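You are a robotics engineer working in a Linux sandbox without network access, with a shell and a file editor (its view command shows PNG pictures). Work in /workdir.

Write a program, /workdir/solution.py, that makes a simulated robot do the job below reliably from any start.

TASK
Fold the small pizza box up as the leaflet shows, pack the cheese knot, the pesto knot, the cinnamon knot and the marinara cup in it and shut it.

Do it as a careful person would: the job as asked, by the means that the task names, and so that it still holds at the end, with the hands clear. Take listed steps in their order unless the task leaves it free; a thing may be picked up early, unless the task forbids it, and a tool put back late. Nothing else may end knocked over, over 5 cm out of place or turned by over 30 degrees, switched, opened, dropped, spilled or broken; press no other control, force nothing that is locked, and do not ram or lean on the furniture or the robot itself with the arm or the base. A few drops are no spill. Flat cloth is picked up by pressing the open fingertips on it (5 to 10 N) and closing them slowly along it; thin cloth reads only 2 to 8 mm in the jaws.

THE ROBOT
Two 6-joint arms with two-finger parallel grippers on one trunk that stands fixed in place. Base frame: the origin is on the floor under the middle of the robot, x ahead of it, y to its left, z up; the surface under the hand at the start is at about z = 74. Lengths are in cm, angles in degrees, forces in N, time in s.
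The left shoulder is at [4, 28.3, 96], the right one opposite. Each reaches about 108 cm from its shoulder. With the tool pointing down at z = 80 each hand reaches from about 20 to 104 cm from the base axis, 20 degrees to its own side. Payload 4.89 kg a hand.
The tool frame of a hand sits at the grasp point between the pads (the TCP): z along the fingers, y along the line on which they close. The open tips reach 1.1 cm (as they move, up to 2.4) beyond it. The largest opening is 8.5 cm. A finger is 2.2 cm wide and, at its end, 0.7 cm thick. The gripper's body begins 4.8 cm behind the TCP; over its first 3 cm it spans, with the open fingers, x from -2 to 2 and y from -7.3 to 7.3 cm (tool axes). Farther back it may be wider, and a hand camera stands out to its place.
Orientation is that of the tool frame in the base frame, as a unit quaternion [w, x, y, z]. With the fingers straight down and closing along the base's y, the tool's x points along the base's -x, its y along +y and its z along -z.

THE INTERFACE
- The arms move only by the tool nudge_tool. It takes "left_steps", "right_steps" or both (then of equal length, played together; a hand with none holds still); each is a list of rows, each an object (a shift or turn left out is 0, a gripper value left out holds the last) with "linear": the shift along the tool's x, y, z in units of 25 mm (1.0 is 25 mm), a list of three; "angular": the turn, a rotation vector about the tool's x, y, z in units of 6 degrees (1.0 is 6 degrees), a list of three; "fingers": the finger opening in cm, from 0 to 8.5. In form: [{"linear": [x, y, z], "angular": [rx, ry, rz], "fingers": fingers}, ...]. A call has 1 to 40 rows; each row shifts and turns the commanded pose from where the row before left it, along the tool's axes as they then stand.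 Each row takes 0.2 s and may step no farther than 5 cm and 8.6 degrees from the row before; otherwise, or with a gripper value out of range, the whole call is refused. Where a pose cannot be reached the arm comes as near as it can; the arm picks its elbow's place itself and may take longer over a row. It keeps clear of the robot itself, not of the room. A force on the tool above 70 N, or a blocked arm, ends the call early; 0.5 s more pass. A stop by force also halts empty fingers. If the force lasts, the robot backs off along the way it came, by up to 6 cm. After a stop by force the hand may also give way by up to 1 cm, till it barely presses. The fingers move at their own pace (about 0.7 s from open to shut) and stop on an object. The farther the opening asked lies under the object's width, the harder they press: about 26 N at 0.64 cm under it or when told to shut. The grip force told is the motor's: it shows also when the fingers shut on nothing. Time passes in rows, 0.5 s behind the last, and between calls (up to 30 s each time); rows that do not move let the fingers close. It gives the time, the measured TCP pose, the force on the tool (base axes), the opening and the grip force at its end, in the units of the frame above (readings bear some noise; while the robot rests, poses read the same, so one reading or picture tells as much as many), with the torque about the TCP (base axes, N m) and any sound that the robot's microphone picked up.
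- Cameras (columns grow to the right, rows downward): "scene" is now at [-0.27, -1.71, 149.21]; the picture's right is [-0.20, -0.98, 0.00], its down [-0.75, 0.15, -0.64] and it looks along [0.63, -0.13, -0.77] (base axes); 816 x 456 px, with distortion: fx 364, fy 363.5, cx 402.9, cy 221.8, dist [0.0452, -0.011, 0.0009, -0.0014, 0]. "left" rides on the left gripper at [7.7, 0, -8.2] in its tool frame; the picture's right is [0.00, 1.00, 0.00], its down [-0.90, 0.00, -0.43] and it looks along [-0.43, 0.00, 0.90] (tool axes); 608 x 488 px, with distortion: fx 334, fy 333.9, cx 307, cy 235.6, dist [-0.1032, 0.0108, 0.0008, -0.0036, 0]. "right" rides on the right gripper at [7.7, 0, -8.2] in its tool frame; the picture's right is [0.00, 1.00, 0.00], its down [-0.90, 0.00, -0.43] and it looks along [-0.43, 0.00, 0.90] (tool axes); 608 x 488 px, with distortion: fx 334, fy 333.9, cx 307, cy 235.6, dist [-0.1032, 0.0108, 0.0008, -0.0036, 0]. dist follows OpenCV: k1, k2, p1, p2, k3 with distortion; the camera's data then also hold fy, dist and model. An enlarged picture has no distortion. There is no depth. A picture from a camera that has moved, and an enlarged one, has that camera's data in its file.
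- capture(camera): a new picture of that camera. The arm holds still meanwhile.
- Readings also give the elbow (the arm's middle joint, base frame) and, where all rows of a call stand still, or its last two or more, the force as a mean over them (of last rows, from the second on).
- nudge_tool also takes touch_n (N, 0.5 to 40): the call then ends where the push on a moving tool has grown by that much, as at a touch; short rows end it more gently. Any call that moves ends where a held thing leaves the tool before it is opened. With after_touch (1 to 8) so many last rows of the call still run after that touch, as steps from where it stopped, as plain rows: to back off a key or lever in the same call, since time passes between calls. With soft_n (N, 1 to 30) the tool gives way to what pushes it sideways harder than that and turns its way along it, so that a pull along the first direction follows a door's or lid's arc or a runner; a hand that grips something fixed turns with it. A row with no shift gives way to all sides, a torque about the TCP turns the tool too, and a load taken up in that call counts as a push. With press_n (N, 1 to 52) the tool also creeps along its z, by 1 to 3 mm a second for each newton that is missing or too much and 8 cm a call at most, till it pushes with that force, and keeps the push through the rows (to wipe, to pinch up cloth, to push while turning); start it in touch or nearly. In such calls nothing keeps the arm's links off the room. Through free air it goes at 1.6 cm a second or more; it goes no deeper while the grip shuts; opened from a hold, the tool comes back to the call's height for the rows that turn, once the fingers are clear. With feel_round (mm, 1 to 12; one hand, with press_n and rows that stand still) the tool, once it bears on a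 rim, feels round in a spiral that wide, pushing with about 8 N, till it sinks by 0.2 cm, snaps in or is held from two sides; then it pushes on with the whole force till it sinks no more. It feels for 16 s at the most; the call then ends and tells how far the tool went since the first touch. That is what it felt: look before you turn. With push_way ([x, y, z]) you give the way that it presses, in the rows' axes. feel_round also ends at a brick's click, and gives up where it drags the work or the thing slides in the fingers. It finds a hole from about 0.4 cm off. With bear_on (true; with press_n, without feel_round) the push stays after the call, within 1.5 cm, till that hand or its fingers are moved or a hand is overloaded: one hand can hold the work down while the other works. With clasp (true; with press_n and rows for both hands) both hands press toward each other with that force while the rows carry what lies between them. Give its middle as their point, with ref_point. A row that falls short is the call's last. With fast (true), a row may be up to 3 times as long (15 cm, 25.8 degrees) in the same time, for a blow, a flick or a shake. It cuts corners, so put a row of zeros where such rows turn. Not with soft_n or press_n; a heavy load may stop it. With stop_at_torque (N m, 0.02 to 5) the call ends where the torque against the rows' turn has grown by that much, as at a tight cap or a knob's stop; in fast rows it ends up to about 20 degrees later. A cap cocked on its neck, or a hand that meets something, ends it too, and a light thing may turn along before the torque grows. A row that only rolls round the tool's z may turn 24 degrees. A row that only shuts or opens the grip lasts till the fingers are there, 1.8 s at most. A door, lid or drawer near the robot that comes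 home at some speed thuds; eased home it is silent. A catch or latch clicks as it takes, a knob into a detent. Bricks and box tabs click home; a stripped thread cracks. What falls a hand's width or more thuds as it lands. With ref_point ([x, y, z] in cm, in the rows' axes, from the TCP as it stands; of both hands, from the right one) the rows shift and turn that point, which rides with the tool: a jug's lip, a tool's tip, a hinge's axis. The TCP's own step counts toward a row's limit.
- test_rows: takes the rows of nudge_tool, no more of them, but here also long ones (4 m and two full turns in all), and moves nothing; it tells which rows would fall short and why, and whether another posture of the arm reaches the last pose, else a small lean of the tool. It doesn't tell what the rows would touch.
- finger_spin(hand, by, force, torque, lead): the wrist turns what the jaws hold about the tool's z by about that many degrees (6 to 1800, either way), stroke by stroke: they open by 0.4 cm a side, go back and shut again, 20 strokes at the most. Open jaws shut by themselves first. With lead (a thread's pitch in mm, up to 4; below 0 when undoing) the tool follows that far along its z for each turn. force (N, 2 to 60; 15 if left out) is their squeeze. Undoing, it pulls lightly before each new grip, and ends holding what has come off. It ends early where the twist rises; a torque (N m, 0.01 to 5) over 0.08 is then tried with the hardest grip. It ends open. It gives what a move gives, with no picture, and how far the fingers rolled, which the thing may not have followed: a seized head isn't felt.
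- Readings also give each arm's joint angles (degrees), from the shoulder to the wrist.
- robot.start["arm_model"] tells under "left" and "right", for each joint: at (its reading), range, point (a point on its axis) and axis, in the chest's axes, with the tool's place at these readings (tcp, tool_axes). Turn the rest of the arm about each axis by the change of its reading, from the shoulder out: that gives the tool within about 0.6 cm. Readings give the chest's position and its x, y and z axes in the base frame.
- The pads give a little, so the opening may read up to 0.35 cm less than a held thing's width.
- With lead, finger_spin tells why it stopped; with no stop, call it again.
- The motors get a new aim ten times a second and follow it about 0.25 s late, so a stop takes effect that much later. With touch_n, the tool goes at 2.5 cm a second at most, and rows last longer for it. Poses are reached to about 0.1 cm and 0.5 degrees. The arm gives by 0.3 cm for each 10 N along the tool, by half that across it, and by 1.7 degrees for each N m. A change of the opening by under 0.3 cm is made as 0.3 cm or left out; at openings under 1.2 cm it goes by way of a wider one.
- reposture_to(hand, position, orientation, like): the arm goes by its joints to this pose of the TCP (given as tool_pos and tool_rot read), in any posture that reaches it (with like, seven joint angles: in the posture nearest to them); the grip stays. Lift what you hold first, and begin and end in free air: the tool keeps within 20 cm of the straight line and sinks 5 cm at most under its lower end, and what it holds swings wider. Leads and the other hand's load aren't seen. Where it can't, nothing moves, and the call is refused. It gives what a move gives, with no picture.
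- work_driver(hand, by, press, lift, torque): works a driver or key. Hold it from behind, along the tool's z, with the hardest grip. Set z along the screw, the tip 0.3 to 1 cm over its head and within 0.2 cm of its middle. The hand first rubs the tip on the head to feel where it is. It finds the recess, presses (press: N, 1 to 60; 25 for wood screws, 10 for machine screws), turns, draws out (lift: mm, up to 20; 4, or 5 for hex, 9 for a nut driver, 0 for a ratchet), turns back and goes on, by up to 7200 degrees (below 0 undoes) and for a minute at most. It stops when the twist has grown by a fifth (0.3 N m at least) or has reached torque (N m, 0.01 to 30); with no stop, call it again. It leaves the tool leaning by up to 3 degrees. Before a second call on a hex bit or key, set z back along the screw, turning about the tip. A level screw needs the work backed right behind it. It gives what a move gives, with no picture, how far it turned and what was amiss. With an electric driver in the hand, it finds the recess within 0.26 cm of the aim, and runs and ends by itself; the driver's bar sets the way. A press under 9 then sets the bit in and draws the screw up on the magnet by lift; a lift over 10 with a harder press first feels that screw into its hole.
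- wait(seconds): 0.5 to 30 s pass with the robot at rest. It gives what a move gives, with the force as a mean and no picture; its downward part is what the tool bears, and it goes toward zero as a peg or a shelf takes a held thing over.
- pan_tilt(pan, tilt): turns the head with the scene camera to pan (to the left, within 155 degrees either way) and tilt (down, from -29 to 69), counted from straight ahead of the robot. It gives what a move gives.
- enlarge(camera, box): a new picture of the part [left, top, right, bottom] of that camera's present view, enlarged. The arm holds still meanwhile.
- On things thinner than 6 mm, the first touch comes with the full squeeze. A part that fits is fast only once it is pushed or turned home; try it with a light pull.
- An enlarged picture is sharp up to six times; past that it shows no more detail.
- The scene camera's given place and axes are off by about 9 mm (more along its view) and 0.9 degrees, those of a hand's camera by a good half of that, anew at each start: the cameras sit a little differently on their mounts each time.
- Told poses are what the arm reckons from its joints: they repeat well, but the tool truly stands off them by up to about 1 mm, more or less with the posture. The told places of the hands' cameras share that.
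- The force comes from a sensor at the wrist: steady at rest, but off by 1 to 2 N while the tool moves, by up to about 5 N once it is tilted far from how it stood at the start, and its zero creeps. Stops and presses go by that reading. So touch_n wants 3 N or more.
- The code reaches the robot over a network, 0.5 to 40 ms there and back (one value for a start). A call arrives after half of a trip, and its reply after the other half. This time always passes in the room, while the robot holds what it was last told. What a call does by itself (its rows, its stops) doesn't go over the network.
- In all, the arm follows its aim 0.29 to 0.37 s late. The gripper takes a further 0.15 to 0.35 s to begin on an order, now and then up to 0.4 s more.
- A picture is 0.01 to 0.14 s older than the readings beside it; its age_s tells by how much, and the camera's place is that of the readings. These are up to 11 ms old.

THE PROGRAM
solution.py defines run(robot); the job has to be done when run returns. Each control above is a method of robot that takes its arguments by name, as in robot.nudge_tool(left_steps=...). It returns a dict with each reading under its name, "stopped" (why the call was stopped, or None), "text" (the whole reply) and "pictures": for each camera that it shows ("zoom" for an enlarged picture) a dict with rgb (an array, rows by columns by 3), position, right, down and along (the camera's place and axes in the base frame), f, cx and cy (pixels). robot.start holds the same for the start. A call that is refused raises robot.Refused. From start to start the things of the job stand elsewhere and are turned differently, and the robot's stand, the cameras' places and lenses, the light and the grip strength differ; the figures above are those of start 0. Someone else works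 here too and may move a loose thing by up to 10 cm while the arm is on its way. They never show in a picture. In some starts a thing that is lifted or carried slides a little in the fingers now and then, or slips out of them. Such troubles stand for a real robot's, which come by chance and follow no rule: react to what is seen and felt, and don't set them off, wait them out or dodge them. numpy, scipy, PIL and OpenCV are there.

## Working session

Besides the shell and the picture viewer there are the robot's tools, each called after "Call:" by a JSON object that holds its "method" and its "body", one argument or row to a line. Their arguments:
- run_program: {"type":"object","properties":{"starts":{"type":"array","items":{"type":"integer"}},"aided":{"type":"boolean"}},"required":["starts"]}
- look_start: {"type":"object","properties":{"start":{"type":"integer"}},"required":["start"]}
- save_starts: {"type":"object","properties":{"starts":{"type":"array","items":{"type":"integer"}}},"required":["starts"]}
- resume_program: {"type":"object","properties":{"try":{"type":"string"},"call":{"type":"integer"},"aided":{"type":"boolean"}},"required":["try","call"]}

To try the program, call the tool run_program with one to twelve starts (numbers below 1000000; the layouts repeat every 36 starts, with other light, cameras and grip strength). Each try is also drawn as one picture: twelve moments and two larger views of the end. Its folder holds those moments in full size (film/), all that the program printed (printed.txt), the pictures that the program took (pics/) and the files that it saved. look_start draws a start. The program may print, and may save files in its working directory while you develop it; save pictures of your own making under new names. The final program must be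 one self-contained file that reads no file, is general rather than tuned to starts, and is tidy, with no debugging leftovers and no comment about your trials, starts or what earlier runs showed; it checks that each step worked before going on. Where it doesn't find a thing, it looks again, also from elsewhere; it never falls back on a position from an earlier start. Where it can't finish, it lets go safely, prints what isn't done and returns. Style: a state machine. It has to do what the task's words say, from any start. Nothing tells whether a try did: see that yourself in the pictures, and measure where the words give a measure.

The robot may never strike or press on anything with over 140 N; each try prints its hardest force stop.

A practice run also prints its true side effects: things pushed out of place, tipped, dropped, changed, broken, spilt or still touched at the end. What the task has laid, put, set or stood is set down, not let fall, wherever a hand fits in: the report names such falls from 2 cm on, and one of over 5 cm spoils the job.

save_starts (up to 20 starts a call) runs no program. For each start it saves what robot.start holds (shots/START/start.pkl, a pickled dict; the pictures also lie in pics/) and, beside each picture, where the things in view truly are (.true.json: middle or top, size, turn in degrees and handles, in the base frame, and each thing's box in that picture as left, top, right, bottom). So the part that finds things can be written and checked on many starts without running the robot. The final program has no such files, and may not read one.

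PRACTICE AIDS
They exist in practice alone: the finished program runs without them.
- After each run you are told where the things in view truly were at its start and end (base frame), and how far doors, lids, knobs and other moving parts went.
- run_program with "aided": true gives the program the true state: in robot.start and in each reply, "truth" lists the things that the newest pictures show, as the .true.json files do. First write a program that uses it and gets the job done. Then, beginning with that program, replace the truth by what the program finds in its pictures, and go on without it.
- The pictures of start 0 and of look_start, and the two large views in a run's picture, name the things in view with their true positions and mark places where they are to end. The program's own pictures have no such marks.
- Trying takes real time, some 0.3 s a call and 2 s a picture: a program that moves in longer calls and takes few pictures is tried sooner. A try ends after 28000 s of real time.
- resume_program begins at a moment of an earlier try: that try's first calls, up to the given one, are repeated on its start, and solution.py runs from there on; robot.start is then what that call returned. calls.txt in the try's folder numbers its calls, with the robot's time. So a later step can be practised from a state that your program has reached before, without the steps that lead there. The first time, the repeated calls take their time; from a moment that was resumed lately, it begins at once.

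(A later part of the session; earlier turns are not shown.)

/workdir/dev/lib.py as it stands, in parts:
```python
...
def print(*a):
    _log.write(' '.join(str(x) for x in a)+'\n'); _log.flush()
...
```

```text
truly, at the start (base frame, cm): small pizza box middle [48.9, -48.4, 74.1], turned 162.0 degrees; cheese knot middle [38.2, -22.4, 75.7], turned 12.0 degrees; small pizza box inside top [48.8, -48.5, 74.3], turned 162.0 degrees; pesto knot middle [46.4, -20.6, 75.7], turned 62.0 degrees; cinnamon knot middle [36.4, -14.1, 75.7], turned 112.0 degrees; marinara cup middle [44.6, -12.4, 75.7], turned 12.0 degrees; small pizza box back wall middle [45.1, -60.0, 74.1], turned to -0.0 degrees (shut 90.0, open 0.0); small pizza box left side middle [60.0, -52.0, 74.1], turned to 0.0 degrees (shut 90.0, open 0.0); small pizza box left back ear middle [56.2, -63.6, 74.1], turned to 0.0 degrees (shut 90.0, open 0.0); small pizza box right side middle [37.8, -44.7, 74.1], turned to 0.0 degrees (shut 90.0, open 0.0); small pizza box right back ear middle [34.0, -56.3, 74.1], turned to 0.0 degrees (shut 90.0, open 0.0); small pizza box front wall middle [52.7, -36.7, 74.1], turned to -0.0 degrees (shut 90.0, open 0.0); order tray middle [41.4, -17.4, 74.6], turned 12.0 degrees; small pizza box left front ear middle [63.8, -40.3, 74.1], turned to -0.0 degrees (shut 90.0, open 0.0); small pizza box wall top middle [53.6, -34.0, 74.1], turned to -0.0 degrees (shut 90.0, open 0.0); small pizza box lid middle [41.5, -71.1, 74.1], turned to 0.0 degrees (shut 90.0, open 0.0)
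truly, at the end (base frame, cm): small pizza box middle [44.4, -50.6, 74.1], turned 152.0 degrees; cheese knot middle [39.8, -52.2, 75.6], turned -6.0 degrees; small pizza box inside top [44.3, -50.8, 74.3], turned 152.0 degrees; pesto knot middle [45.7, -55.3, 75.6], turned 68.0 degrees; cinnamon knot middle [42.8, -46.2, 75.6], turned 119.0 degrees; marinara cup middle [48.8, -49.4, 75.6], turned 9.0 degrees; small pizza box wall top middle [48.7, -42.3, 79.2], turned to 93.2 degrees (shut 90.0, open 0.0); small pizza box front wall middle [48.9, -42.0, 76.7], turned to 89.5 degrees (shut 90.0, open 0.0); small pizza box lid middle [44.1, -51.2, 79.2], turned to 92.3 degrees (shut 90.0, open 0.0); small pizza box lid flap middle [48.3, -43.0, 77.1], turned to 87.5 degrees (shut 90.0, open 0.0); small pizza box inner wall middle [48.5, -42.7, 76.7], turned to 86.0 degrees (shut 90.0, open 0.0); small pizza box left lid wing middle [51.9, -54.9, 77.2], turned to 91.2 degrees (shut 90.0, open 0.0); small pizza box left side middle [52.5, -54.8, 76.7], turned to 90.5 degrees (shut 90.0, open 0.0); small pizza box left back ear middle [45.7, -61.7, 76.7], turned to 92.7 degrees (shut 90.0, open 0.0); small pizza box back wall middle [39.9, -59.3, 76.7], turned to 87.8 degrees (shut 90.0, open 0.0); small pizza box right lid wing middle [36.5, -46.9, 77.2], turned to 90.1 degrees (shut 90.0, open 0.0)
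truly, parts that move: small pizza box back wall turns from 90 (shut) to 0 (open) degrees: -0 at the start, -2.4 to 90.5 on the way, 87.8 at the end; small pizza box left side turns from 90 (shut) to 0 (open) degrees: 0 at the start, 0 to 158 on the way, 90.5 at the end; small pizza box left back ear turns from 90 (shut) to 0 (open) degrees: 0 at the start, -68.9 to 165.5 on the way, 92.7 at the end; small pizza box right side turns from 90 (shut) to 0 (open) degrees: 0 at the start, 0 to 158.6 on the way, 90.3 at the end; small pizza box right back ear turns from 90 (shut) to 0 (open) degrees: 0 at the start, -70.9 to 162.3 on the way, 91.5 at the end; small pizza box front wall turns from 90 (shut) to 0 (open) degrees: -0 at the start, -0.1 to 90.5 on the way, 89.5 at the end; small pizza box left front ear turns from 90 (shut) to 0 (open) degrees: -0 at the start, -68.9 to 164.4 on the way, 89.6 at the end; small pizza box wall top turns from 90 (shut) to 0 (open) degrees: -0 at the start, -0.1 to 97.6 on the way, 93.2 at the end

start 407: the program ran to its end; ended at 1185 s after 495 calls; force stops 0; side effects: none; picture: runs/067_start407/film.png
truly, at the start (base frame, cm): small pizza box middle [81.4, -4.7, 74.1], turned -159.0 degrees; cheese knot middle [60.7, 24.2, 75.7], turned 148.0 degrees; small pizza box inside top [81.5, -4.9, 74.3], turned -159.0 degrees; pesto knot middle [53.6, 28.7, 75.7], turned -162.0 degrees; cinnamon knot middle [56.3, 17.1, 75.7], turned -112.0 degrees; marinara cup middle [49.2, 21.5, 75.7], turned 148.0 degrees; order tray middle [54.9, 22.9, 74.6], turned 148.0 degrees; small pizza box right side middle [70.5, -8.9, 74.1], turned to 0.0 degrees (shut 90.0, open 0.0); small pizza box right front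 ear middle [66.1, 2.5, 74.1], turned to -0.0 degrees (shut 90.0, open 0.0); small pizza box inner wall middle [74.9, 12.0, 74.1], turned to -0.0 degrees (shut 90.0, open 0.0); small pizza box wall top middle [75.9, 9.4, 74.1], turned to -0.0 degrees (shut 90.0, open 0.0); small pizza box right back ear middle [74.9, -20.3, 74.1], turned to 0.0 degrees (shut 90.0, open 0.0); small pizza box front wall middle [77.0, 6.7, 74.1], turned to -0.0 degrees (shut 90.0, open 0.0); small pizza box left front ear middle [87.9, 10.9, 74.1], turned to -0.0 degrees (shut 90.0, open 0.0); small pizza box back wall middle [85.8, -16.1, 74.1], turned to -0.0 degrees (shut 90.0, open 0.0)
truly, at the end (base frame, cm): small pizza box middle [81.5, -6.9, 74.1], turned -175.0 degrees; cheese knot middle [78.5, -10.9, 75.6], turned 160.0 degrees; small pizza box inside top [81.5, -7.1, 74.3], turned -175.0 degrees; pesto knot middle [85.2, -10.3, 75.6], turned -167.0 degrees; cinnamon knot middle [77.6, -4.1, 75.6], turned -118.0 degrees; marinara cup middle [84.6, -3.6, 75.6], turned 149.0 degrees; small pizza box wall top middle [80.8, 2.4, 79.2], turned to 91.2 degrees (shut 90.0, open 0.0); small pizza box front wall middle [80.7, 2.7, 76.7], turned to 89.5 degrees (shut 90.0, open 0.0); small pizza box lid flap middle [80.8, 1.6, 77.1], turned to 87.2 degrees (shut 90.0, open 0.0); small pizza box inner wall middle [80.8, 2.0, 76.7], turned to 88.0 degrees (shut 90.0, open 0.0); small pizza box lid middle [81.6, -7.6, 79.2], turned to 92.5 degrees (shut 90.0, open 0.0); small pizza box right lid wing middle [73.0, -8.0, 77.2], turned to 92.7 degrees (shut 90.0, open 0.0); box leaflet middle [100.9, 15.2, 87.3], turned -54.0 degrees; small pizza box right side middle [72.4, -7.7, 76.7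], turned to 90.6 degrees (shut 90.0, open 0.0); small pizza box right back ear middle [76.0, -16.7, 76.7], turned to 91.4 degrees (shut 90.0, open 0.0); small pizza box back wall middle [82.3, -16.7, 76.7], turned to 87.7 degrees (shut 90.0, open 0.0)
truly, parts that move: small pizza box right side turns from 90 (shut) to 0 (open) degrees: 0 at the start, 0 to 157.8 on the way, 90.6 at the end; small pizza box right front ear turns from 90 (shut) to 0 (open) degrees: -0 at the start, -68.2 to 168.7 on the way, 89.6 at the end; small pizza box inner wall turns from 90 (shut) to 0 (open) degrees: -0 at the start, -0 to 102.4 on the way, 88 at the end; small pizza box wall top turns from 90 (shut) to 0 (open) degrees: -0 at the start, -0 to 97.8 on the way, 91.2 at the end; small pizza box right back ear turns from 90 (shut) to 0 (open) degrees: 0 at the start, -68.2 to 163.6 on the way, 91.4 at the end; small pizza box front wall turns from 90 (shut) to 0 (open) degrees: -0 at the start, -0 to 90.5 on the way, 89.5 at the end; small pizza box left front ear turns from 90 (shut) to 0 (open) degrees: -0 at the start, -62.7 to 163.5 on the way, 89.6 at the end; small pizza box back wall turns from 90 (shut) to 0 (open) degrees: -0 at the start, -0.3 to 90.5 on the way, 87.7 at the end

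start 408: the program ran to its end; ended at 1040 s after 443 calls; force stops 0; side effects: none; picture: runs/067_start408/film.png
truly, at the start (base frame, cm): small pizza box middle [75.9, -18.8, 74.1], turned -127.0 degrees; cheese knot middle [43.5, 26.0, 75.7], turned -57.0 degrees; small pizza box inside top [76.0, -18.9, 74.3], turned -127.0 degrees; pesto knot middle [48.1, 18.9, 75.7], turned -7.0 degrees; cinnamon knot middle [50.6, 30.6, 75.7], turned 43.0 degrees; marinara cup middle [55.1, 23.5, 75.7], turned -57.0 degrees; order tray middle [49.3, 24.7, 74.6], turned -57.0 degrees; small pizza box inner wall middle [61.5, -7.9, 74.1], turned to -0.0 degrees (shut 90.0, open 0.0); small pizza box wall top middle [63.8, -9.6, 74.1], turned to -0.0 degrees (shut 90.0, open 0.0); small pizza box right front ear middle [59.0, -20.7, 74.1], turned to -0.0 degrees (shut 90.0, open 0.0); small pizza box front wall middle [66.1, -11.4, 74.1], turned to -0.0 degrees (shut 90.0, open 0.0); small pizza box left front ear middle [73.2, -2.0, 74.1], turned to -0.0 degrees (shut 90.0, open 0.0); small pizza box right side middle [68.8, -28.1, 74.1], turned to 0.0 degrees (shut 90.0, open 0.0); small pizza box left side middle [82.9, -9.4, 74.1], turned to 0.0 degrees (shut 90.0, open 0.0)
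truly, at the end (base frame, cm): small pizza box inside top [61.0, 0.5, 74.3], turned -150.0 degrees; small pizza box lid middle [61.3, 0.1, 79.3], turned to 92.2 degrees (shut 90.0, open 0.0); small pizza box right lid wing middle [53.6, -3.9, 77.2], turned to 91.3 degrees (shut 90.0, open 0.0); small pizza box wall top middle [56.3, 8.8, 79.3], turned to 89.7 degrees (shut 90.0, open 0.0); small pizza box right side middle [53.0, -3.8, 76.7], turned to 90.4 degrees (shut 90.0, open 0.0); small pizza box lid flap middle [56.7, 8.1, 77.2], turned to 87.5 degrees (shut 90.0, open 0.0); small pizza box back wall middle [65.8, -7.8, 76.7], turned to 87.7 degrees (shut 90.0, open 0.0); small pizza box inner wall middle [56.5, 8.5, 76.7], turned to 89.5 degrees (shut 90.0, open 0.0); small pizza box front wall middle [56.1, 9.1, 76.7], turned to 89.4 degrees (shut 90.0, open 0.0); small pizza box left lid wing middle [68.6, 4.7, 77.2], turned to 90.7 degrees (shut 90.0, open 0.0); small pizza box left side middle [68.8, 5.2, 76.7], turned to 90.9 degrees (shut 90.0, open 0.0); order tray middle [49.3, 24.7, 74.6], turned -57.0 degrees
truly, parts that move: small pizza box inner wall turns from 90 (shut) to 0 (open) degrees: -0 at the start, -0 to 109.8 on the way, 89.5 at the end; small pizza box wall top turns from 90 (shut) to 0 (open) degrees: -0 at the start, -0 to 97.6 on the way, 89.7 at the end; small pizza box right front ear turns from 90 (shut) to 0 (open) degrees: -0 at the start, -68.1 to 161.9 on the way, 89.6 at the end; small pizza box front wall turns from 90 (shut) to 0 (open) degrees: -0 at the start, -0 to 90.5 on the way, 89.4 at the end; small pizza box left front ear turns from 90 (shut) to 0 (open) degrees: -0 at the start, -69.8 to 163 on the way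, 89.6 at the end; small pizza box right side turns from 90 (shut) to 0 (open) degrees: 0 at the start, 0 to 157.8 on the way, 90.4 at the end; small pizza box left side turns from 90 (shut) to 0 (open) degrees: 0 at the start, 0 to 158.3 on the way, 90.9 at the end; small pizza box back wall turns from 90 (shut) to 0 (open) degrees: -0 at the start, -0.3 to 90.6 on the way, 87.7 at the end

start 409: the program ran to its end; ended at 1130 s after 470 calls; force stops 0; side effects: none; picture: runs/067_start409/film.png
truly, at the start (base frame, cm): small pizza box middle [72.6, -3.1, 74.1], turned -162.0 degrees; cheese knot middle [60.9, 28.3, 75.7], turned 111.0 degrees; small pizza box inside top [72.7, -3.3, 74.3], turned -162.0 degrees; pesto knot middle [57.9, 36.1, 75.7], turned 161.0 degrees; cinnamon knot middle [53.1, 25.3, 75.7], turned -149.0 degrees; marinara cup middle [50.0, 33.1, 75.7], turned 111.0 degrees; small pizza box right side middle [61.5, -6.7, 74.1], turned to 0.0 degrees (shut 90.0, open 0.0); small pizza box right back ear middle [65.2, -18.3, 74.1], turned to 0.0 degrees (shut 90.0, open 0.0); small pizza box right front ear middle [57.8, 5.0, 74.1], turned to -0.0 degrees (shut 90.0, open 0.0); small pizza box back wall middle [76.3, -14.8, 74.1], turned to -0.0 degrees (shut 90.0, open 0.0); order tray middle [55.5, 30.7, 74.6], turned 111.0 degrees; small pizza box front wall middle [68.9, 8.5, 74.1], turned to -0.0 degrees (shut 90.0, open 0.0); small pizza box right lid wing middle [69.8, -29.5, 74.1], turned to 0.0 degrees (shut 90.0, open 0.0); small pizza box wall top middle [68.1, 11.3, 74.1], turned to -0.0 degrees (shut 90.0, open 0.0); small pizza box inner wall middle [67.2, 14.0, 74.1], turned to 0.0 degrees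 (shut 90.0, open 0.0); small pizza box lid middle [79.9, -25.9, 74.1], turned to -0.0 degrees (shut 90.0, open 0.0)
truly, at the end (base frame, cm): small pizza box inside top [73.0, 2.1, 74.3], turned 180.0 degrees; small pizza box lid middle [73.0, 1.6, 79.2], turned to 92.0 degrees (shut 90.0, open 0.0); small pizza box right lid wing middle [64.4, 2.1, 77.2], turned to 91.5 degrees (shut 90.0, open 0.0); small pizza box wall top middle [73.1, 11.7, 79.2], turned to 91.4 degrees (shut 90.0, open 0.0); small pizza box right side middle [63.9, 2.4, 76.7], turned to 91.1 degrees (shut 90.0, open 0.0); small pizza box lid flap middle [73.1, 10.9, 77.1], turned to 87.8 degrees (shut 90.0, open 0.0); small pizza box back wall middle [72.9, -7.4, 76.7], turned to 88.0 degrees (shut 90.0, open 0.0); small pizza box inner wall middle [73.1, 11.3, 76.7], turned to 87.8 degrees (shut 90.0, open 0.0); small pizza box front wall middle [73.1, 12.0, 76.7], turned to 89.5 degrees (shut 90.0, open 0.0); small pizza box left lid wing middle [81.7, 1.9, 77.2], turned to 91.6 degrees (shut 90.0, open 0.0); small pizza box left side middle [82.2, 2.2, 76.7], turned to 90.3 degrees (shut 90.0, open 0.0); order tray middle [55.5, 30.7, 74.6], turned 111.0 degrees; box leaflet middle [98.3, 26.1, 87.3], turned -53.0 degrees
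truly, parts that move: small pizza box right side turns from 90 (shut) to 0 (open) degrees: 0 at the start, 0 to 157.9 on the way, 91.1 at the end; small pizza box right back ear turns from 90 (shut) to 0 (open) degrees: 0 at the start, -68.7 to 169.8 on the way, 94.7 at the end; small pizza box right front ear turns from 90 (shut) to 0 (open) degrees: -0 at the start, -68.8 to 167.3 on the way, 89.6 at the end; small pizza box back wall turns from 90 (shut) to 0 (open) degrees: -0 at the start, -0.3 to 90.6 on the way, 88 at the end; small pizza box front wall turns from 90 (shut) to 0 (open) degrees: -0 at the start, -0 to 90.5 on the way, 89.5 at the end; small pizza box right lid wing turns from 90 (shut) to 0 (open) degrees: 0 at the start, 0 to 157.7 on the way, 91.5 at the end; small pizza box wall top turns from 90 (shut) to 0 (open) degrees: -0 at the start, -0.1 to 97.5 on the way, 91.4 at the end; small pizza box inner wall turns from 90 (shut) to 0 (open) degrees: 0 at the start, 0 to 110.7 on the way, 87.8 at the end

start 410: the program ran to its end; ended at 1123 s after 477 calls; force stops 0; side effects: none; picture: runs/067_start410/film.png
truly, at the start (base frame, cm): small pizza box middle [71.6, -19.1, 74.1], turned -123.0 degrees; cheese knot middle [58.0, 10.5, 75.7], turned 100.0 degrees; small pizza box inside top [71.7, -19.2, 74.3], turned -123.0 degrees; pesto knot middle [56.6, 18.8, 75.7], turned 150.0 degrees; cinnamon knot middle [49.7, 9.1, 75.7], turned -160.0 degrees; marinara cup middle [48.3, 17.4, 75.7], turned 100.0 degrees; small pizza box right front ear middle [54.9, -22.2, 74.1], turned to -0.0 degrees (shut 90.0, open 0.0); small pizza box wall top middle [59.0, -10.8, 74.1], turned to -0.0 degrees (shut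 90.0, open 0.0); small pizza box inner wall middle [56.6, -9.3, 74.1], turned to 0.0 degrees (shut 90.0, open 0.0); small pizza box front wall middle [61.4, -12.4, 74.1], turned to -0.0 degrees (shut 90.0, open 0.0); small pizza box right side middle [65.2, -28.9, 74.1], turned to 0.0 degrees (shut 90.0, open 0.0); small pizza box left front ear middle [67.8, -2.6, 74.1], turned to -0.0 degrees (shut 90.0, open 0.0); order tray middle [53.1, 14.0, 74.6], turned 100.0 degrees; small pizza box left side middle [78.0, -9.3, 74.1], turned to 0.0 degrees (shut 90.0, open 0.0); small pizza box right back ear middle [75.4, -35.6, 74.1], turned to 0.0 degrees (shut 90.0, open 0.0); small pizza box back wall middle [81.8, -25.8, 74.1], turned to -0.0 degrees (shut 90.0, open 0.0)
truly, at the end (base frame, cm): small pizza box inside top [63.3, -8.1, 74.3], turned -140.0 degrees; small pizza box lid middle [63.6, -8.5, 78.9], turned to 94.1 degrees (shut 90.0, open 0.0); small pizza box wall top middle [57.2, -0.8, 79.2], turned to 92.3 degrees (shut 90.0, open 0.0); small pizza box left lid wing middle [70.1, -2.8, 76.9], turned to 91.6 degrees (shut 90.0, open 0.0); small pizza box left side middle [70.2, -2.1, 76.7], turned to 90.1 degrees (shut 90.0, open 0.0); small pizza box inner wall middle [57.4, -1.1, 76.7], turned to 86.9 degrees (shut 90.0, open 0.0); small pizza box lid flap middle [57.7, -1.4, 76.5], turned to 85.7 degrees (shut 90.0, open 0.0); small pizza box back wall middle [69.4, -15.5, 76.7], turned to 88.0 degrees (shut 90.0, open 0.0); small pizza box front wall middle [57.0, -0.5, 76.7], turned to 89.5 degrees (shut 90.0, open 0.0); small pizza box right lid wing middle [56.7, -13.8, 76.9], turned to 90.9 degrees (shut 90.0, open 0.0); small pizza box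 right side middle [56.1, -13.8, 76.7], turned to 90.1 degrees (shut 90.0, open 0.0); order tray middle [53.1, 14.0, 74.6], turned 100.0 degrees; box leaflet middle [101.7, -1.0, 87.3], turned -28.0 degrees
truly, parts that move: small pizza box right front ear turns from 90 (shut) to 0 (open) degrees: -0 at the start, -68.8 to 162 on the way, 89.6 at the end; small pizza box wall top turns from 90 (shut) to 0 (open) degrees: -0 at the start, -0.3 to 97.6 on the way, 92.3 at the end; small pizza box inner wall turns from 90 (shut) to 0 (open) degrees: 0 at the start, -0.2 to 110.1 on the way, 86.9 at the end; small pizza box front wall turns from 90 (shut) to 0 (open) degrees: -0 at the start, -0 to 90.5 on the way, 89.5 at the end; small pizza box right side turns from 90 (shut) to 0 (open) degrees: 0 at the start, 0 to 157.9 on the way, 90.1 at the end; small pizza box left front ear turns from 90 (shut) to 0 (open) degrees: -0 at the start, -66.4 to 163.4 on the way, 89.6 at the end; small pizza box left side turns from 90 (shut) to 0 (open) degrees: 0 at the start, 0 to 157.2 on the way, 90.1 at the end; small pizza box right back ear turns from 90 (shut) to 0 (open) degrees: 0 at the start, -68.7 to 161.9 on the way, 91.2 at the end

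start 411: the program ran to its end; ended at 1122 s after 463 calls; force stops 1, the hardest at 70 N; side effects: none; picture: runs/067_start411/film.png
truly, at the start (base frame, cm): small pizza box middle [76.8, -21.5, 74.1], turned -164.0 degrees; cheese knot middle [55.5, 23.0, 75.7], turned -135.0 degrees; small pizza box inside top [76.8, -21.7, 74.3], turned -164.0 degrees; pesto knot middle [49.6, 17.1, 75.7], turned -85.0 degrees; cinnamon knot middle [61.4, 17.1, 75.7], turned -35.0 degrees; marinara cup middle [55.5, 11.1, 75.7], turned -135.0 degrees; order tray middle [55.5, 17.1, 74.6], turned -135.0 degrees; small pizza box right front ear middle [62.2, -12.9, 74.1], turned to -0.0 degrees (shut 90.0, open 0.0); small pizza box right side middle [65.5, -24.7, 74.1], turned to 0.0 degrees (shut 90.0, open 0.0); small pizza box right back ear middle [68.9, -36.4, 74.1], turned to 0.0 degrees (shut 90.0, open 0.0); small pizza box front wall middle [73.4, -9.7, 74.1], turned to -0.0 degrees (shut 90.0, open 0.0); small pizza box wall top middle [72.6, -7.0, 74.1], turned to -0.0 degrees (shut 90.0, open 0.0); small pizza box inner wall middle [71.9, -4.2, 74.1], turned to 0.0 degrees (shut 90.0, open 0.0); small pizza box back wall middle [80.1, -33.2, 74.1], turned to -0.0 degrees (shut 90.0, open 0.0); small pizza box right lid wing middle [73.2, -47.8, 74.1], turned to 0.0 degrees (shut 90.0, open 0.0); small pizza box left front ear middle [84.7, -6.5, 74.1], turned to -0.0 degrees (shut 90.0, open 0.0)
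truly, at the end (base frame, cm): small pizza box inside top [63.0, -7.5, 74.3], turned -147.0 degrees; small pizza box lid middle [63.3, -7.9, 78.9], turned to 94.0 degrees (shut 90.0, open 0.0); small pizza box wall top middle [57.8, 0.5, 79.3], turned to 89.9 degrees (shut 90.0, open 0.0); small pizza box right lid wing middle [55.9, -12.4, 76.9], turned to 90.6 degrees (shut 90.0, open 0.0); small pizza box right side middle [55.3, -12.3, 76.7], turned to 90.6 degrees (shut 90.0, open 0.0); small pizza box inner wall middle [58.0, 0.2, 76.7], turned to 89.3 degrees (shut 90.0, open 0.0); small pizza box lid flap middle [58.2, -0.2, 76.5], turned to 85.9 degrees (shut 90.0, open 0.0); small pizza box back wall middle [68.3, -15.5, 76.7], turned to 88.1 degrees (shut 90.0, open 0.0); small pizza box front wall middle [57.6, 0.8, 76.7], turned to 89.4 degrees (shut 90.0, open 0.0); small pizza box left lid wing middle [70.4, -2.9, 76.9], turned to 91.2 degrees (shut 90.0, open 0.0); small pizza box left side middle [70.6, -2.3, 76.7], turned to 90.5 degrees (shut 90.0, open 0.0); order tray middle [55.2, 17.2, 74.6], turned -137.0 degrees
truly, parts that move: small pizza box right front ear turns from 90 (shut) to 0 (open) degrees: -0 at the start, -68.3 to 161.5 on the way, 89.6 at the end; small pizza box right side turns from 90 (shut) to 0 (open) degrees: 0 at the start, 0 to 157.9 on the way, 90.6 at the end; small pizza box right back ear turns from 90 (shut) to 0 (open) degrees: 0 at the start, -68.3 to 163.3 on the way, 92.3 at the end; small pizza box front wall turns from 90 (shut) to 0 (open) degrees: -0 at the start, -0 to 89.8 on the way, 89.4 at the end; small pizza box wall top turns from 90 (shut) to 0 (open) degrees: -0 at the start, -0 to 97.4 on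 the way, 89.9 at the end; small pizza box inner wall turns from 90 (shut) to 0 (open) degrees: 0 at the start, 0 to 100.8 on the way, 89.3 at the end; small pizza box back wall turns from 90 (shut) to 0 (open) degrees: -0 at the start, -0.1 to 90.6 on the way, 88.1 at the end; small pizza box right lid wing turns from 90 (shut) to 0 (open) degrees: 0 at the start, 0 to 156.5 on the way, 90.6 at the end
fold panel: stopped in row 12 (left hand): the force on the tool passed its limit at 70 N (the readings are from after the stop); the commanded pose is now the measured one
```

```bash
cd /workdir; for d in runs/067_*; do echo "$d: $(cat $d/printed.txt | cut -c1-200)"; done; ls runs/067_start411 runs/067_start411/film; python3 -c "
from PIL import Image
im=Image.open('runs/067_start411/film.png'); print(im.size)"
```

```text
runs/067_start400: 
runs/067_start401: 
runs/067_start402: 
runs/067_start403: 
runs/067_start404: 
runs/067_start405: 
runs/067_start406: 
runs/067_start407: 
runs/067_start408: 
runs/067_start409: 
runs/067_start410: 
runs/067_start411: fold panel: stopped in row 12 (left hand): the force on the tool passed its limit at 70 N (the readings are from after the stop); the commanded pose is now the measured one
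runs/067_start411:
calls.txt
film
film.png
pics
printed.txt
solution.py

runs/067_start411/film:
00_0s.png
01_45s.png
02_88s.png
03_132s.png
04_189s.png
05_268s.png
06_374s.png
07_526s.png
08_728s.png
09_857s.png
10_1002s.png
11_1122s.png
(1280, 1000)
```

View /workdir/runs/067_start411/film.png

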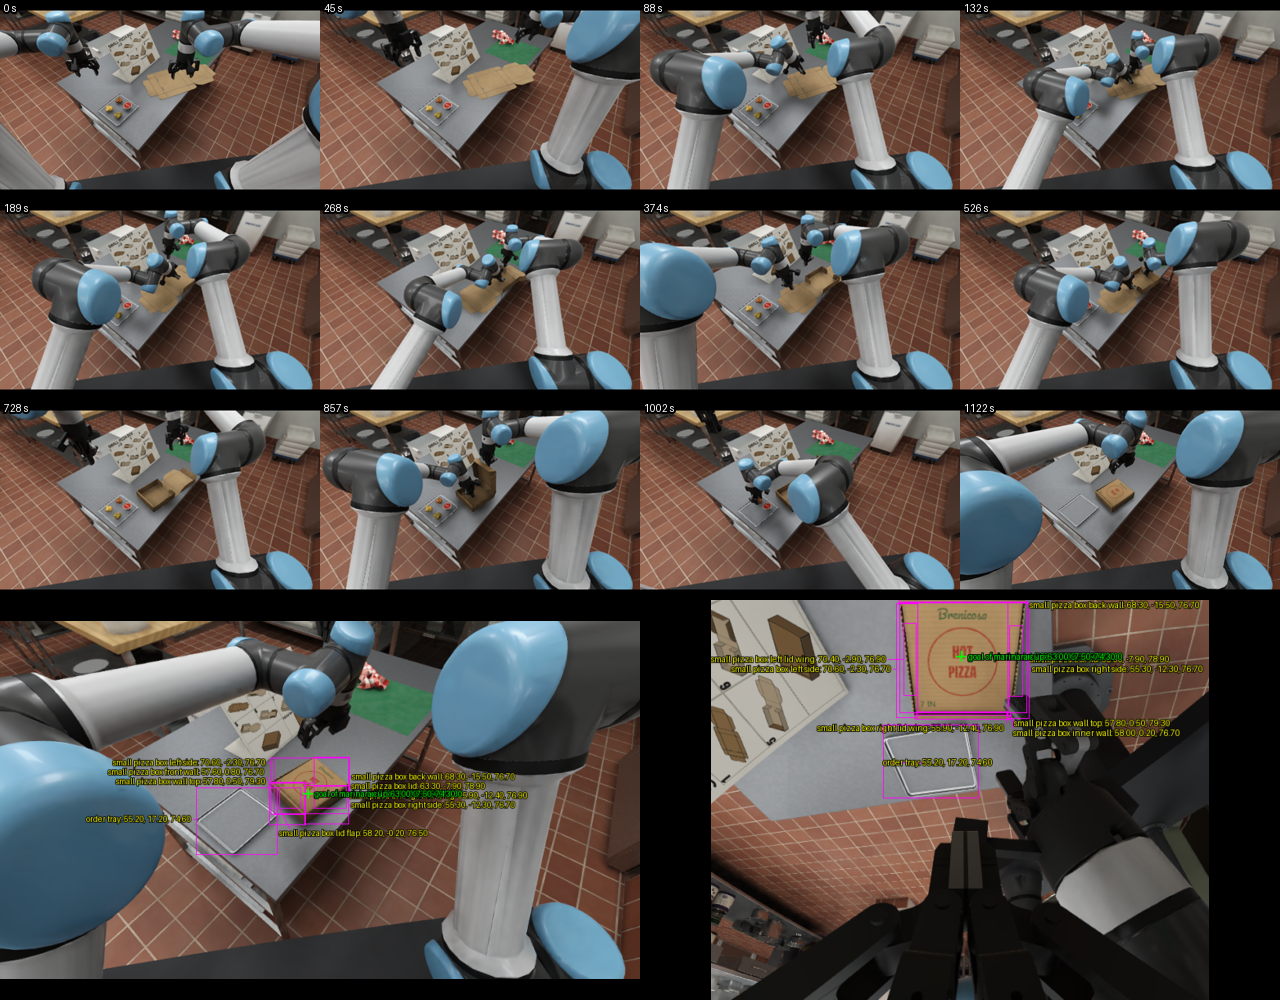

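```bash
cd /workdir; ls runs/067_start411/pics | tail -14; tail -40 runs/067_start411/calls.txt | cut -c1-140 | grep -n -i capture; python3 - <<'E'
from PIL import Image, ImageDraw
import glob,os
W,H=304,244
sheet=Image.new('RGB',(W*6,H*4))
for k,d in enumerate(sorted(glob.glob('runs/067_*'))):
    ps=sorted(p for p in glob.glob(d+'/pics/*.png'))
    print(d,[os.path.basename(p) for p in ps[-6:]])
E
```

```text
454_right.json
454_right.png
478_right.json
478_right.png
481_left.json
481_left.png
496_right.json
496_right.png
499_left.json
499_left.png
500_right.json
500_right.png
519_left.json
519_left.png
1:424 1029.2 s capture
4:427 1034.4 s capture
18:441 1065.7 s capture
21:444 1071.8 s capture
22:445 1071.9 s capture
40:463 1122.5 s capture
runs/067_start400 ['477_right.png', '481_left.png', '495_right.png', '498_left.png', '499_right.png', '517_right.png']
runs/067_start401 ['479_right.png', '483_left.png', '497_right.png', '500_left.png', '501_right.png', '519_right.png']
runs/067_start402 ['483_left.png', '485_left.png', '499_left.png', '502_left.png', '503_right.png', '522_left.png']
runs/067_start403 ['484_right.png', '486_right.png', '500_right.png', '503_left.png', '504_right.png', '522_right.png']
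runs/067_start404 ['479_left.png', '482_right.png', '497_left.png', '500_left.png', '501_right.png', '520_left.png']
runs/067_start405 ['501_right.png', '503_right.png', '516_right.png', '519_left.png', '520_right.png', '538_right.png']
runs/067_start406 ['484_right.png', '486_right.png', '500_right.png', '503_left.png', '504_right.png', '522_right.png']
runs/067_start407 ['511_left.png', '514_right.png', '529_left.png', '533_left.png', '534_right.png', '551_right.png']
runs/067_start408 ['455_left.png', '457_left.png', '472_left.png', '475_left.png', '476_right.png', '495_left.png']
runs/067_start409 ['482_right.png', '486_right.png', '501_left.png', '504_left.png', '505_right.png', '524_left.png']
runs/067_start410 ['492_right.png', '494_right.png', '507_right.png', '510_left.png', '511_right.png', '530_left.png']
runs/067_start411 ['478_right.png', '481_left.png', '496_right.png', '499_left.png', '500_right.png', '519_left.png']
```

```bash
cd /workdir; cat > dev/ends.py <<'E'
from PIL import Image, ImageDraw
import glob,os,sys
W,H=304,244
ds=sorted(glob.glob(f'runs/{sys.argv[1]}_*'))
sheet=Image.new('RGB',(W*6,H*((len(ds)+2)//3)))
for k,d in enumerate(ds):
    ps=sorted(glob.glob(d+'/pics/*.png'))
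    for j,p in enumerate((ps[-4],ps[-1])):
        im=Image.open(p).convert('RGB').resize((W,H),Image.LANCZOS)
        ImageDraw.Draw(im).text((4,4),d[-8:],fill=(255,255,0))
        sheet.paste(im,((k%3*2+j)*W,k//3*H))
sheet.save(f'dev/ends_{sys.argv[1]}.png')
E
python3 dev/ends.py 067; grep -n "stop" runs/067_start411/calls.txt | grep -i limit | cut -c1-200; head -5 runs/067_start411/calls.txt
```

```text
1 2.2 s nudge_tool
2 2.2 s capture
3 3.9 s nudge_tool
4 3.9 s capture
5 5.7 s nudge_tool
```

View /workdir/dev/ends_067.png

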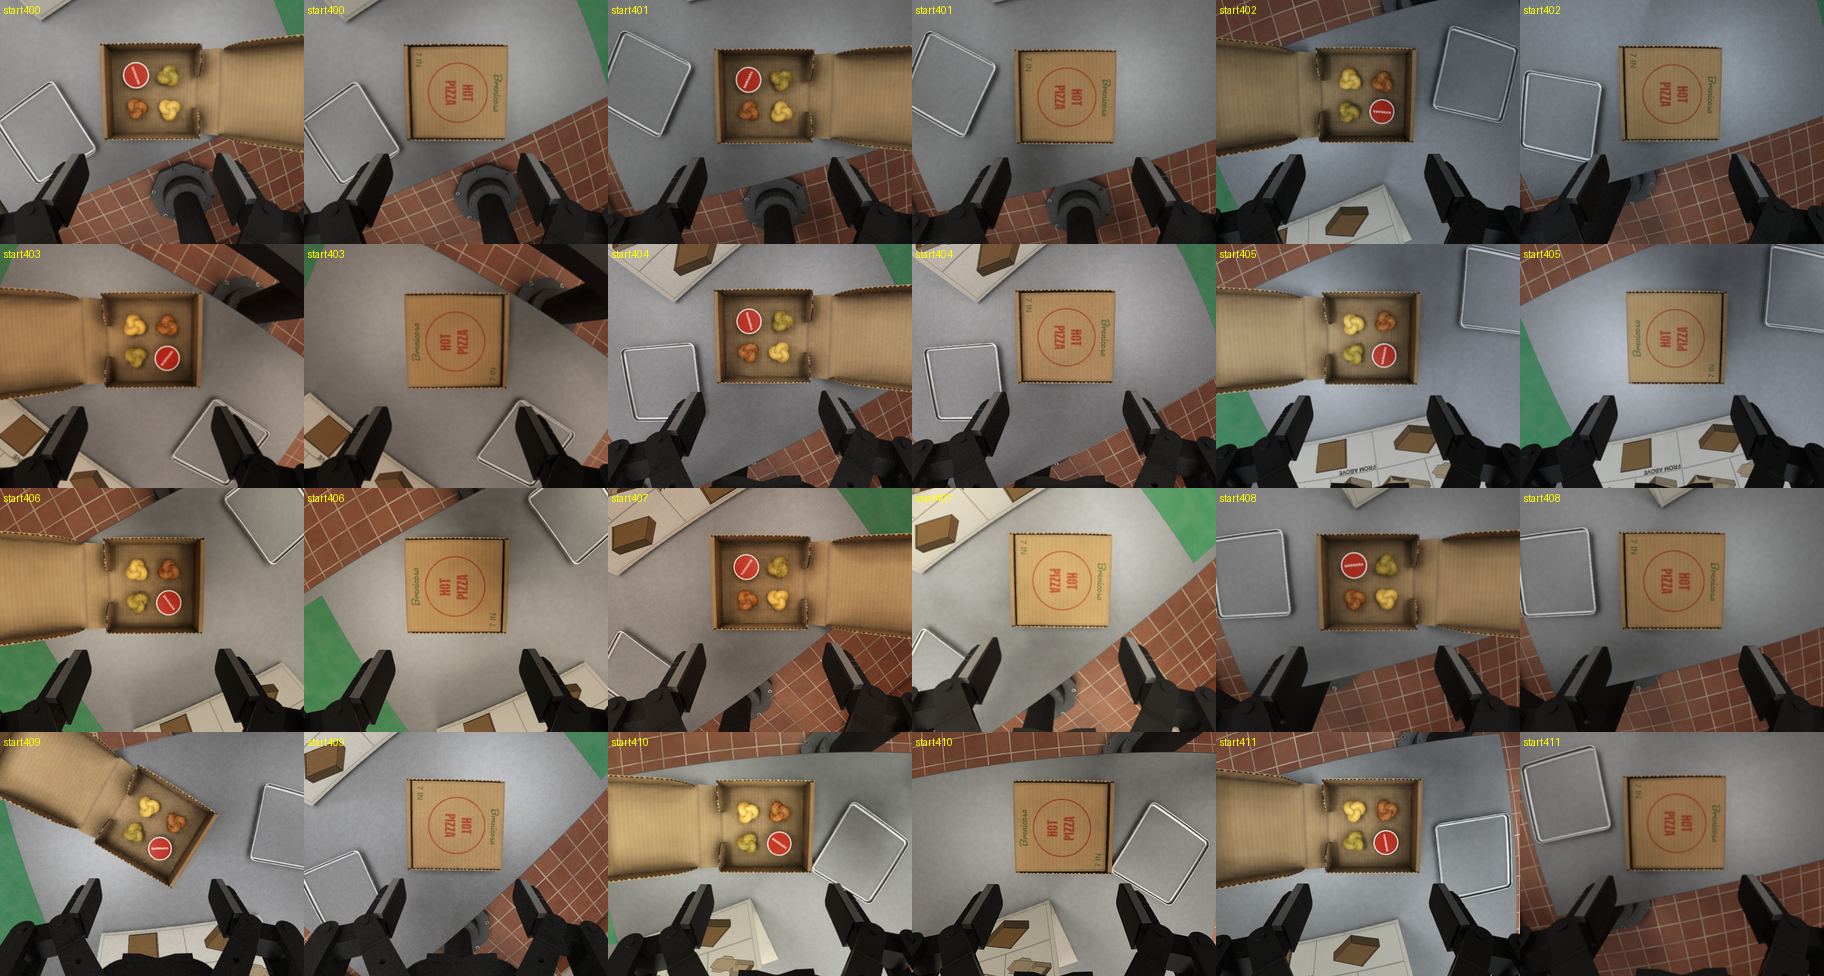

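Call:
{"method": "run_program", "body": {
  "starts": [412,413,414,415,416,417,418,419,420,421,422,423]
}}

```text
start 412: the program ran to its end; ended at 1150 s after 491 calls; force stops 0; side effects: none; picture: runs/068_start412/film.png
truly, at the start (base frame, cm): small pizza box middle [75.9, -4.1, 74.1], turned -156.0 degrees; cheese knot middle [38.5, 21.2, 75.7], turned -86.0 degrees; small pizza box inside top [76.0, -4.2, 74.3], turned -156.0 degrees; pesto knot middle [39.0, 12.8, 75.7], turned -36.0 degrees; cinnamon knot middle [46.9, 21.7, 75.7], turned 14.0 degrees; marinara cup middle [47.4, 13.3, 75.7], turned -86.0 degrees; small pizza box right side middle [65.2, -8.9, 74.1], turned to 0.0 degrees (shut 90.0, open 0.0); small pizza box right back ear middle [70.2, -20.0, 74.1], turned to 0.0 degrees (shut 90.0, open 0.0); small pizza box right front ear middle [60.3, 2.3, 74.1], turned to -0.0 degrees (shut 90.0, open 0.0); small pizza box back wall middle [80.9, -15.2, 74.1], turned to -0.0 degrees (shut 90.0, open 0.0); small pizza box right lid wing middle [76.1, -30.6, 74.1], turned to 0.0 degrees (shut 90.0, open 0.0); order tray middle [43.0, 17.2, 74.6], turned -86.0 degrees; small pizza box front wall middle [70.9, 7.1, 74.1], turned to -0.0 degrees (shut 90.0, open 0.0); small pizza box lid middle [85.7, -25.9, 74.1], turned to 0.0 degrees (shut 90.0, open 0.0); small pizza box wall top middle [69.8, 9.7, 74.1], turned to -0.0 degrees (shut 90.0, open 0.0); small pizza box inner wall middle [68.6, 12.3, 74.1], turned to 0.0 degrees (shut 90.0, open 0.0)
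truly, at the end (base frame, cm): small pizza box middle [77.1, -9.5, 74.1], turned -176.0 degrees; cheese knot middle [74.1, -13.5, 75.6], turned -84.0 degrees; small pizza box inside top [77.2, -9.7, 74.3], turned -176.0 degrees; pesto knot middle [80.5, -12.6, 75.6], turned -40.0 degrees; cinnamon knot middle [73.6, -6.7, 75.6], turned 14.0 degrees; marinara cup middle [80.4, -6.0, 75.6], turned -88.0 degrees; small pizza box wall top middle [76.4, -0.2, 79.3], turned to 89.9 degrees (shut 90.0, open 0.0); small pizza box front wall middle [76.4, 0.1, 76.7], turned to 89.4 degrees (shut 90.0, open 0.0); small pizza box lid flap middle [76.5, -1.0, 77.1], turned to 87.3 degrees (shut 90.0, open 0.0); small pizza box inner wall middle [76.4, -0.6, 76.7], turned to 89.3 degrees (shut 90.0, open 0.0); small pizza box lid middle [77.2, -10.2, 79.2], turned to 92.4 degrees (shut 90.0, open 0.0); small pizza box right lid wing middle [68.5, -10.6, 77.2], turned to 90.2 degrees (shut 90.0, open 0.0); small pizza box right side middle [68.0, -10.3, 76.7], turned to 90.1 degrees (shut 90.0, open 0.0); small pizza box right back ear middle [71.6, -19.3, 76.7], turned to 91.2 degrees (shut 90.0, open 0.0); small pizza box back wall middle [77.9, -19.3, 76.7], turned to 87.7 degrees (shut 90.0, open 0.0); small pizza box left lid wing middle [85.8, -9.2, 77.2], turned to 92.3 degrees (shut 90.0, open 0.0)
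truly, parts that move: small pizza box right side turns from 90 (shut) to 0 (open) degrees: 0 at the start, 0 to 158.5 on the way, 90.1 at the end; small pizza box right back ear turns from 90 (shut) to 0 (open) degrees: 0 at the start, -70.5 to 163 on the way, 91.2 at the end; small pizza box right front ear turns from 90 (shut) to 0 (open) degrees: -0 at the start, -70.5 to 164.5 on the way, 89.6 at the end; small pizza box back wall turns from 90 (shut) to 0 (open) degrees: -0 at the start, -1.6 to 90.5 on the way, 87.7 at the end; small pizza box right lid wing turns from 90 (shut) to 0 (open) degrees: 0 at the start, 0 to 155.8 on the way, 90.2 at the end; small pizza box front wall turns from 90 (shut) to 0 (open) degrees: -0 at the start, -0 to 90.5 on the way, 89.4 at the end; small pizza box lid turns from 90 (shut) to 0 (open) degrees: 0 at the start, -1.5 to 92.4 on the way, 92.4 at the end; small pizza box wall top turns from 90 (shut) to 0 (open) degrees: -0 at the start, -0.1 to 97.8 on the way, 89.9 at the end

start 413: the program ran to its end; ended at 1162 s after 482 calls; force stops 0; side effects: none; picture: runs/068_start413/film.png
truly, at the start (base frame, cm): small pizza box middle [44.5, -56.4, 74.1], turned 164.0 degrees; cheese knot middle [34.1, -27.2, 75.7], turned 17.0 degrees; small pizza box inside top [44.4, -56.6, 74.3], turned 164.0 degrees; pesto knot middle [42.1, -24.8, 75.7], turned 67.0 degrees; cinnamon knot middle [31.6, -19.2, 75.7], turned 117.0 degrees; marinara cup middle [39.6, -16.7, 75.7], turned 17.0 degrees; small pizza box right side middle [33.2, -53.1, 74.1], turned to 0.0 degrees (shut 90.0, open 0.0); small pizza box right front ear middle [36.7, -41.3, 74.1], turned to -0.0 degrees (shut 90.0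, open 0.0); small pizza box front wall middle [47.9, -44.7, 74.1], turned to -0.0 degrees (shut 90.0, open 0.0); small pizza box wall top middle [48.7, -41.9, 74.1], turned to -0.0 degrees (shut 90.0, open 0.0); small pizza box inner wall middle [49.5, -39.2, 74.1], turned to 0.0 degrees (shut 90.0, open 0.0); small pizza box right back ear middle [29.8, -64.8, 74.1], turned to 0.0 degrees (shut 90.0, open 0.0); small pizza box back wall middle [41.0, -68.1, 74.1], turned to -0.0 degrees (shut 90.0, open 0.0); small pizza box left side middle [55.7, -59.7, 74.1], turned to 0.0 degrees (shut 90.0, open 0.0); small pizza box left front ear middle [59.1, -48.0, 74.1], turned to -0.0 degrees (shut 90.0, open 0.0); small pizza box left back ear middle [52.2, -71.4, 74.1], turned to 0.0 degrees (shut 90.0, open 0.0)
truly, at the end (base frame, cm): small pizza box middle [45.2, -49.8, 74.1], turned -163.0 degrees; cheese knot middle [43.1, -54.3, 75.6], turned 17.0 degrees; small pizza box inside top [45.3, -50.0, 74.3], turned -163.0 degrees; pesto knot middle [49.6, -52.1, 75.6], turned 66.0 degrees; cinnamon knot middle [41.1, -47.6, 75.6], turned 116.0 degrees; marinara cup middle [47.9, -45.6, 75.6], turned 8.0 degrees; small pizza box wall top middle [42.5, -40.9, 79.2], turned to 93.0 degrees (shut 90.0, open 0.0); small pizza box front wall middle [42.4, -40.6, 76.7], turned to 89.5 degrees (shut 90.0, open 0.0); small pizza box inner wall middle [42.6, -41.2, 76.7], turned to 86.2 degrees (shut 90.0, open 0.0); small pizza box lid flap middle [42.7, -41.6, 76.5], turned to 86.3 degrees (shut 90.0, open 0.0); order tray middle [36.8, -22.0, 74.6], turned 17.0 degrees; small pizza box lid middle [45.4, -50.4, 78.9], turned to 93.6 degrees (shut 90.0, open 0.0); small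 pizza box left lid wing middle [53.6, -47.6, 76.9], turned to 91.5 degrees (shut 90.0, open 0.0); small pizza box left side middle [53.9, -47.2, 76.7], turned to 91.0 degrees (shut 90.0, open 0.0); small pizza box left back ear middle [53.9, -56.8, 76.6], turned to 93.0 degrees (shut 90.0, open 0.0); small pizza box back wall middle [48.0, -59.1, 76.7], turned to 88.4 degrees (shut 90.0, open 0.0)
truly, parts that move: small pizza box right side turns from 90 (shut) to 0 (open) degrees: 0 at the start, 0 to 159.7 on the way, 90.6 at the end; small pizza box right front ear turns from 90 (shut) to 0 (open) degrees: -0 at the start, -74.5 to 161.1 on the way, 89.6 at the end; small pizza box front wall turns from 90 (shut) to 0 (open) degrees: -0 at the start, -0 to 90.5 on the way, 89.5 at the end; small pizza box wall top turns from 90 (shut) to 0 (open) degrees: -0 at the start, -0.1 to 98.2 on the way, 93 at the end; small pizza box inner wall turns from 90 (shut) to 0 (open) degrees: 0 at the start, 0 to 107.3 on the way, 86.2 at the end; small pizza box right back ear turns from 90 (shut) to 0 (open) degrees: 0 at the start, -74.5 to 166.7 on the way, 94.1 at the end; small pizza box back wall turns from 90 (shut) to 0 (open) degrees: -0 at the start, -0.7 to 90.5 on the way, 88.4 at the end; small pizza box left side turns from 90 (shut) to 0 (open) degrees: 0 at the start, 0 to 158.7 on the way, 91 at the end

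start 414: the program ran to its end; ended at 1182 s after 474 calls; force stops 0; side effects: none; picture: runs/068_start414/film.png
truly, at the start (base frame, cm): small pizza box middle [71.1, -18.8, 74.1], turned -153.0 degrees; cheese knot middle [39.9, 3.0, 75.7], turned -24.0 degrees; small pizza box inside top [71.2, -19.0, 74.3], turned -153.0 degrees; pesto knot middle [47.6, -0.5, 75.7], turned 26.0 degrees; cinnamon knot middle [43.4, 10.6, 75.7], turned 76.0 degrees; marinara cup middle [51.0, 7.2, 75.7], turned -24.0 degrees; small pizza box right back ear middle [66.2, -35.0, 74.1], turned to 0.0 degrees (shut 90.0, open 0.0); small pizza box right side middle [60.7, -24.1, 74.1], turned to -0.0 degrees (shut 90.0, open 0.0); small pizza box back wall middle [76.7, -29.8, 74.1], turned to -0.0 degrees (shut 90.0, open 0.0); small pizza box right lid wing middle [72.5, -45.3, 74.1], turned to 0.0 degrees (shut 90.0, open 0.0); small pizza box right front ear middle [55.2, -13.2, 74.1], turned to -0.0 degrees (shut 90.0, open 0.0); order tray middle [45.5, 5.1, 74.6], turned -24.0 degrees; small pizza box lid middle [81.9, -40.2, 74.1], turned to -0.0 degrees (shut 90.0, open 0.0); small pizza box front wall middle [65.6, -7.9, 74.1], turned to -0.0 degrees (shut 90.0, open 0.0); small pizza box inner wall middle [63.1, -2.8, 74.1], turned to -0.0 degrees (shut 90.0, open 0.0); small pizza box wall top middle [64.3, -5.3, 74.1], turned to -0.0 degrees (shut 90.0, open 0.0)
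truly, at the end (base frame, cm): small pizza box inside top [76.1, -17.2, 74.3], turned -172.0 degrees; small pizza box lid middle [76.2, -17.7, 79.3], turned to 92.0 degrees (shut 90.0, open 0.0); small pizza box right lid wing middle [67.6, -18.5, 77.3], turned to 91.4 degrees (shut 90.0, open 0.0); small pizza box wall top middle [74.9, -7.7, 79.2], turned to 92.5 degrees (shut 90.0, open 0.0); small pizza box right side middle [67.1, -18.2, 76.7], turned to 90.2 degrees (shut 90.0, open 0.0); small pizza box lid flap middle [75.0, -8.5, 77.2], turned to 87.7 degrees (shut 90.0, open 0.0); small pizza box back wall middle [77.4, -26.7, 76.7], turned to 87.7 degrees (shut 90.0, open 0.0); small pizza box inner wall middle [74.9, -8.1, 76.7], turned to 86.7 degrees (shut 90.0, open 0.0); small pizza box front wall middle [74.8, -7.4, 76.7], turned to 89.5 degrees (shut 90.0, open 0.0); small pizza box left lid wing middle [84.7, -16.2, 77.3], turned to 91.4 degrees (shut 90.0, open 0.0); small pizza box left side middle [85.2, -15.8, 76.7], turned to 90.4 degrees (shut 90.0, open 0.0); box leaflet middle [102.9, 4.6, 87.3], turned -32.0 degrees; order tray middle [45.5, 5.1, 74.6], turned -24.0 degrees
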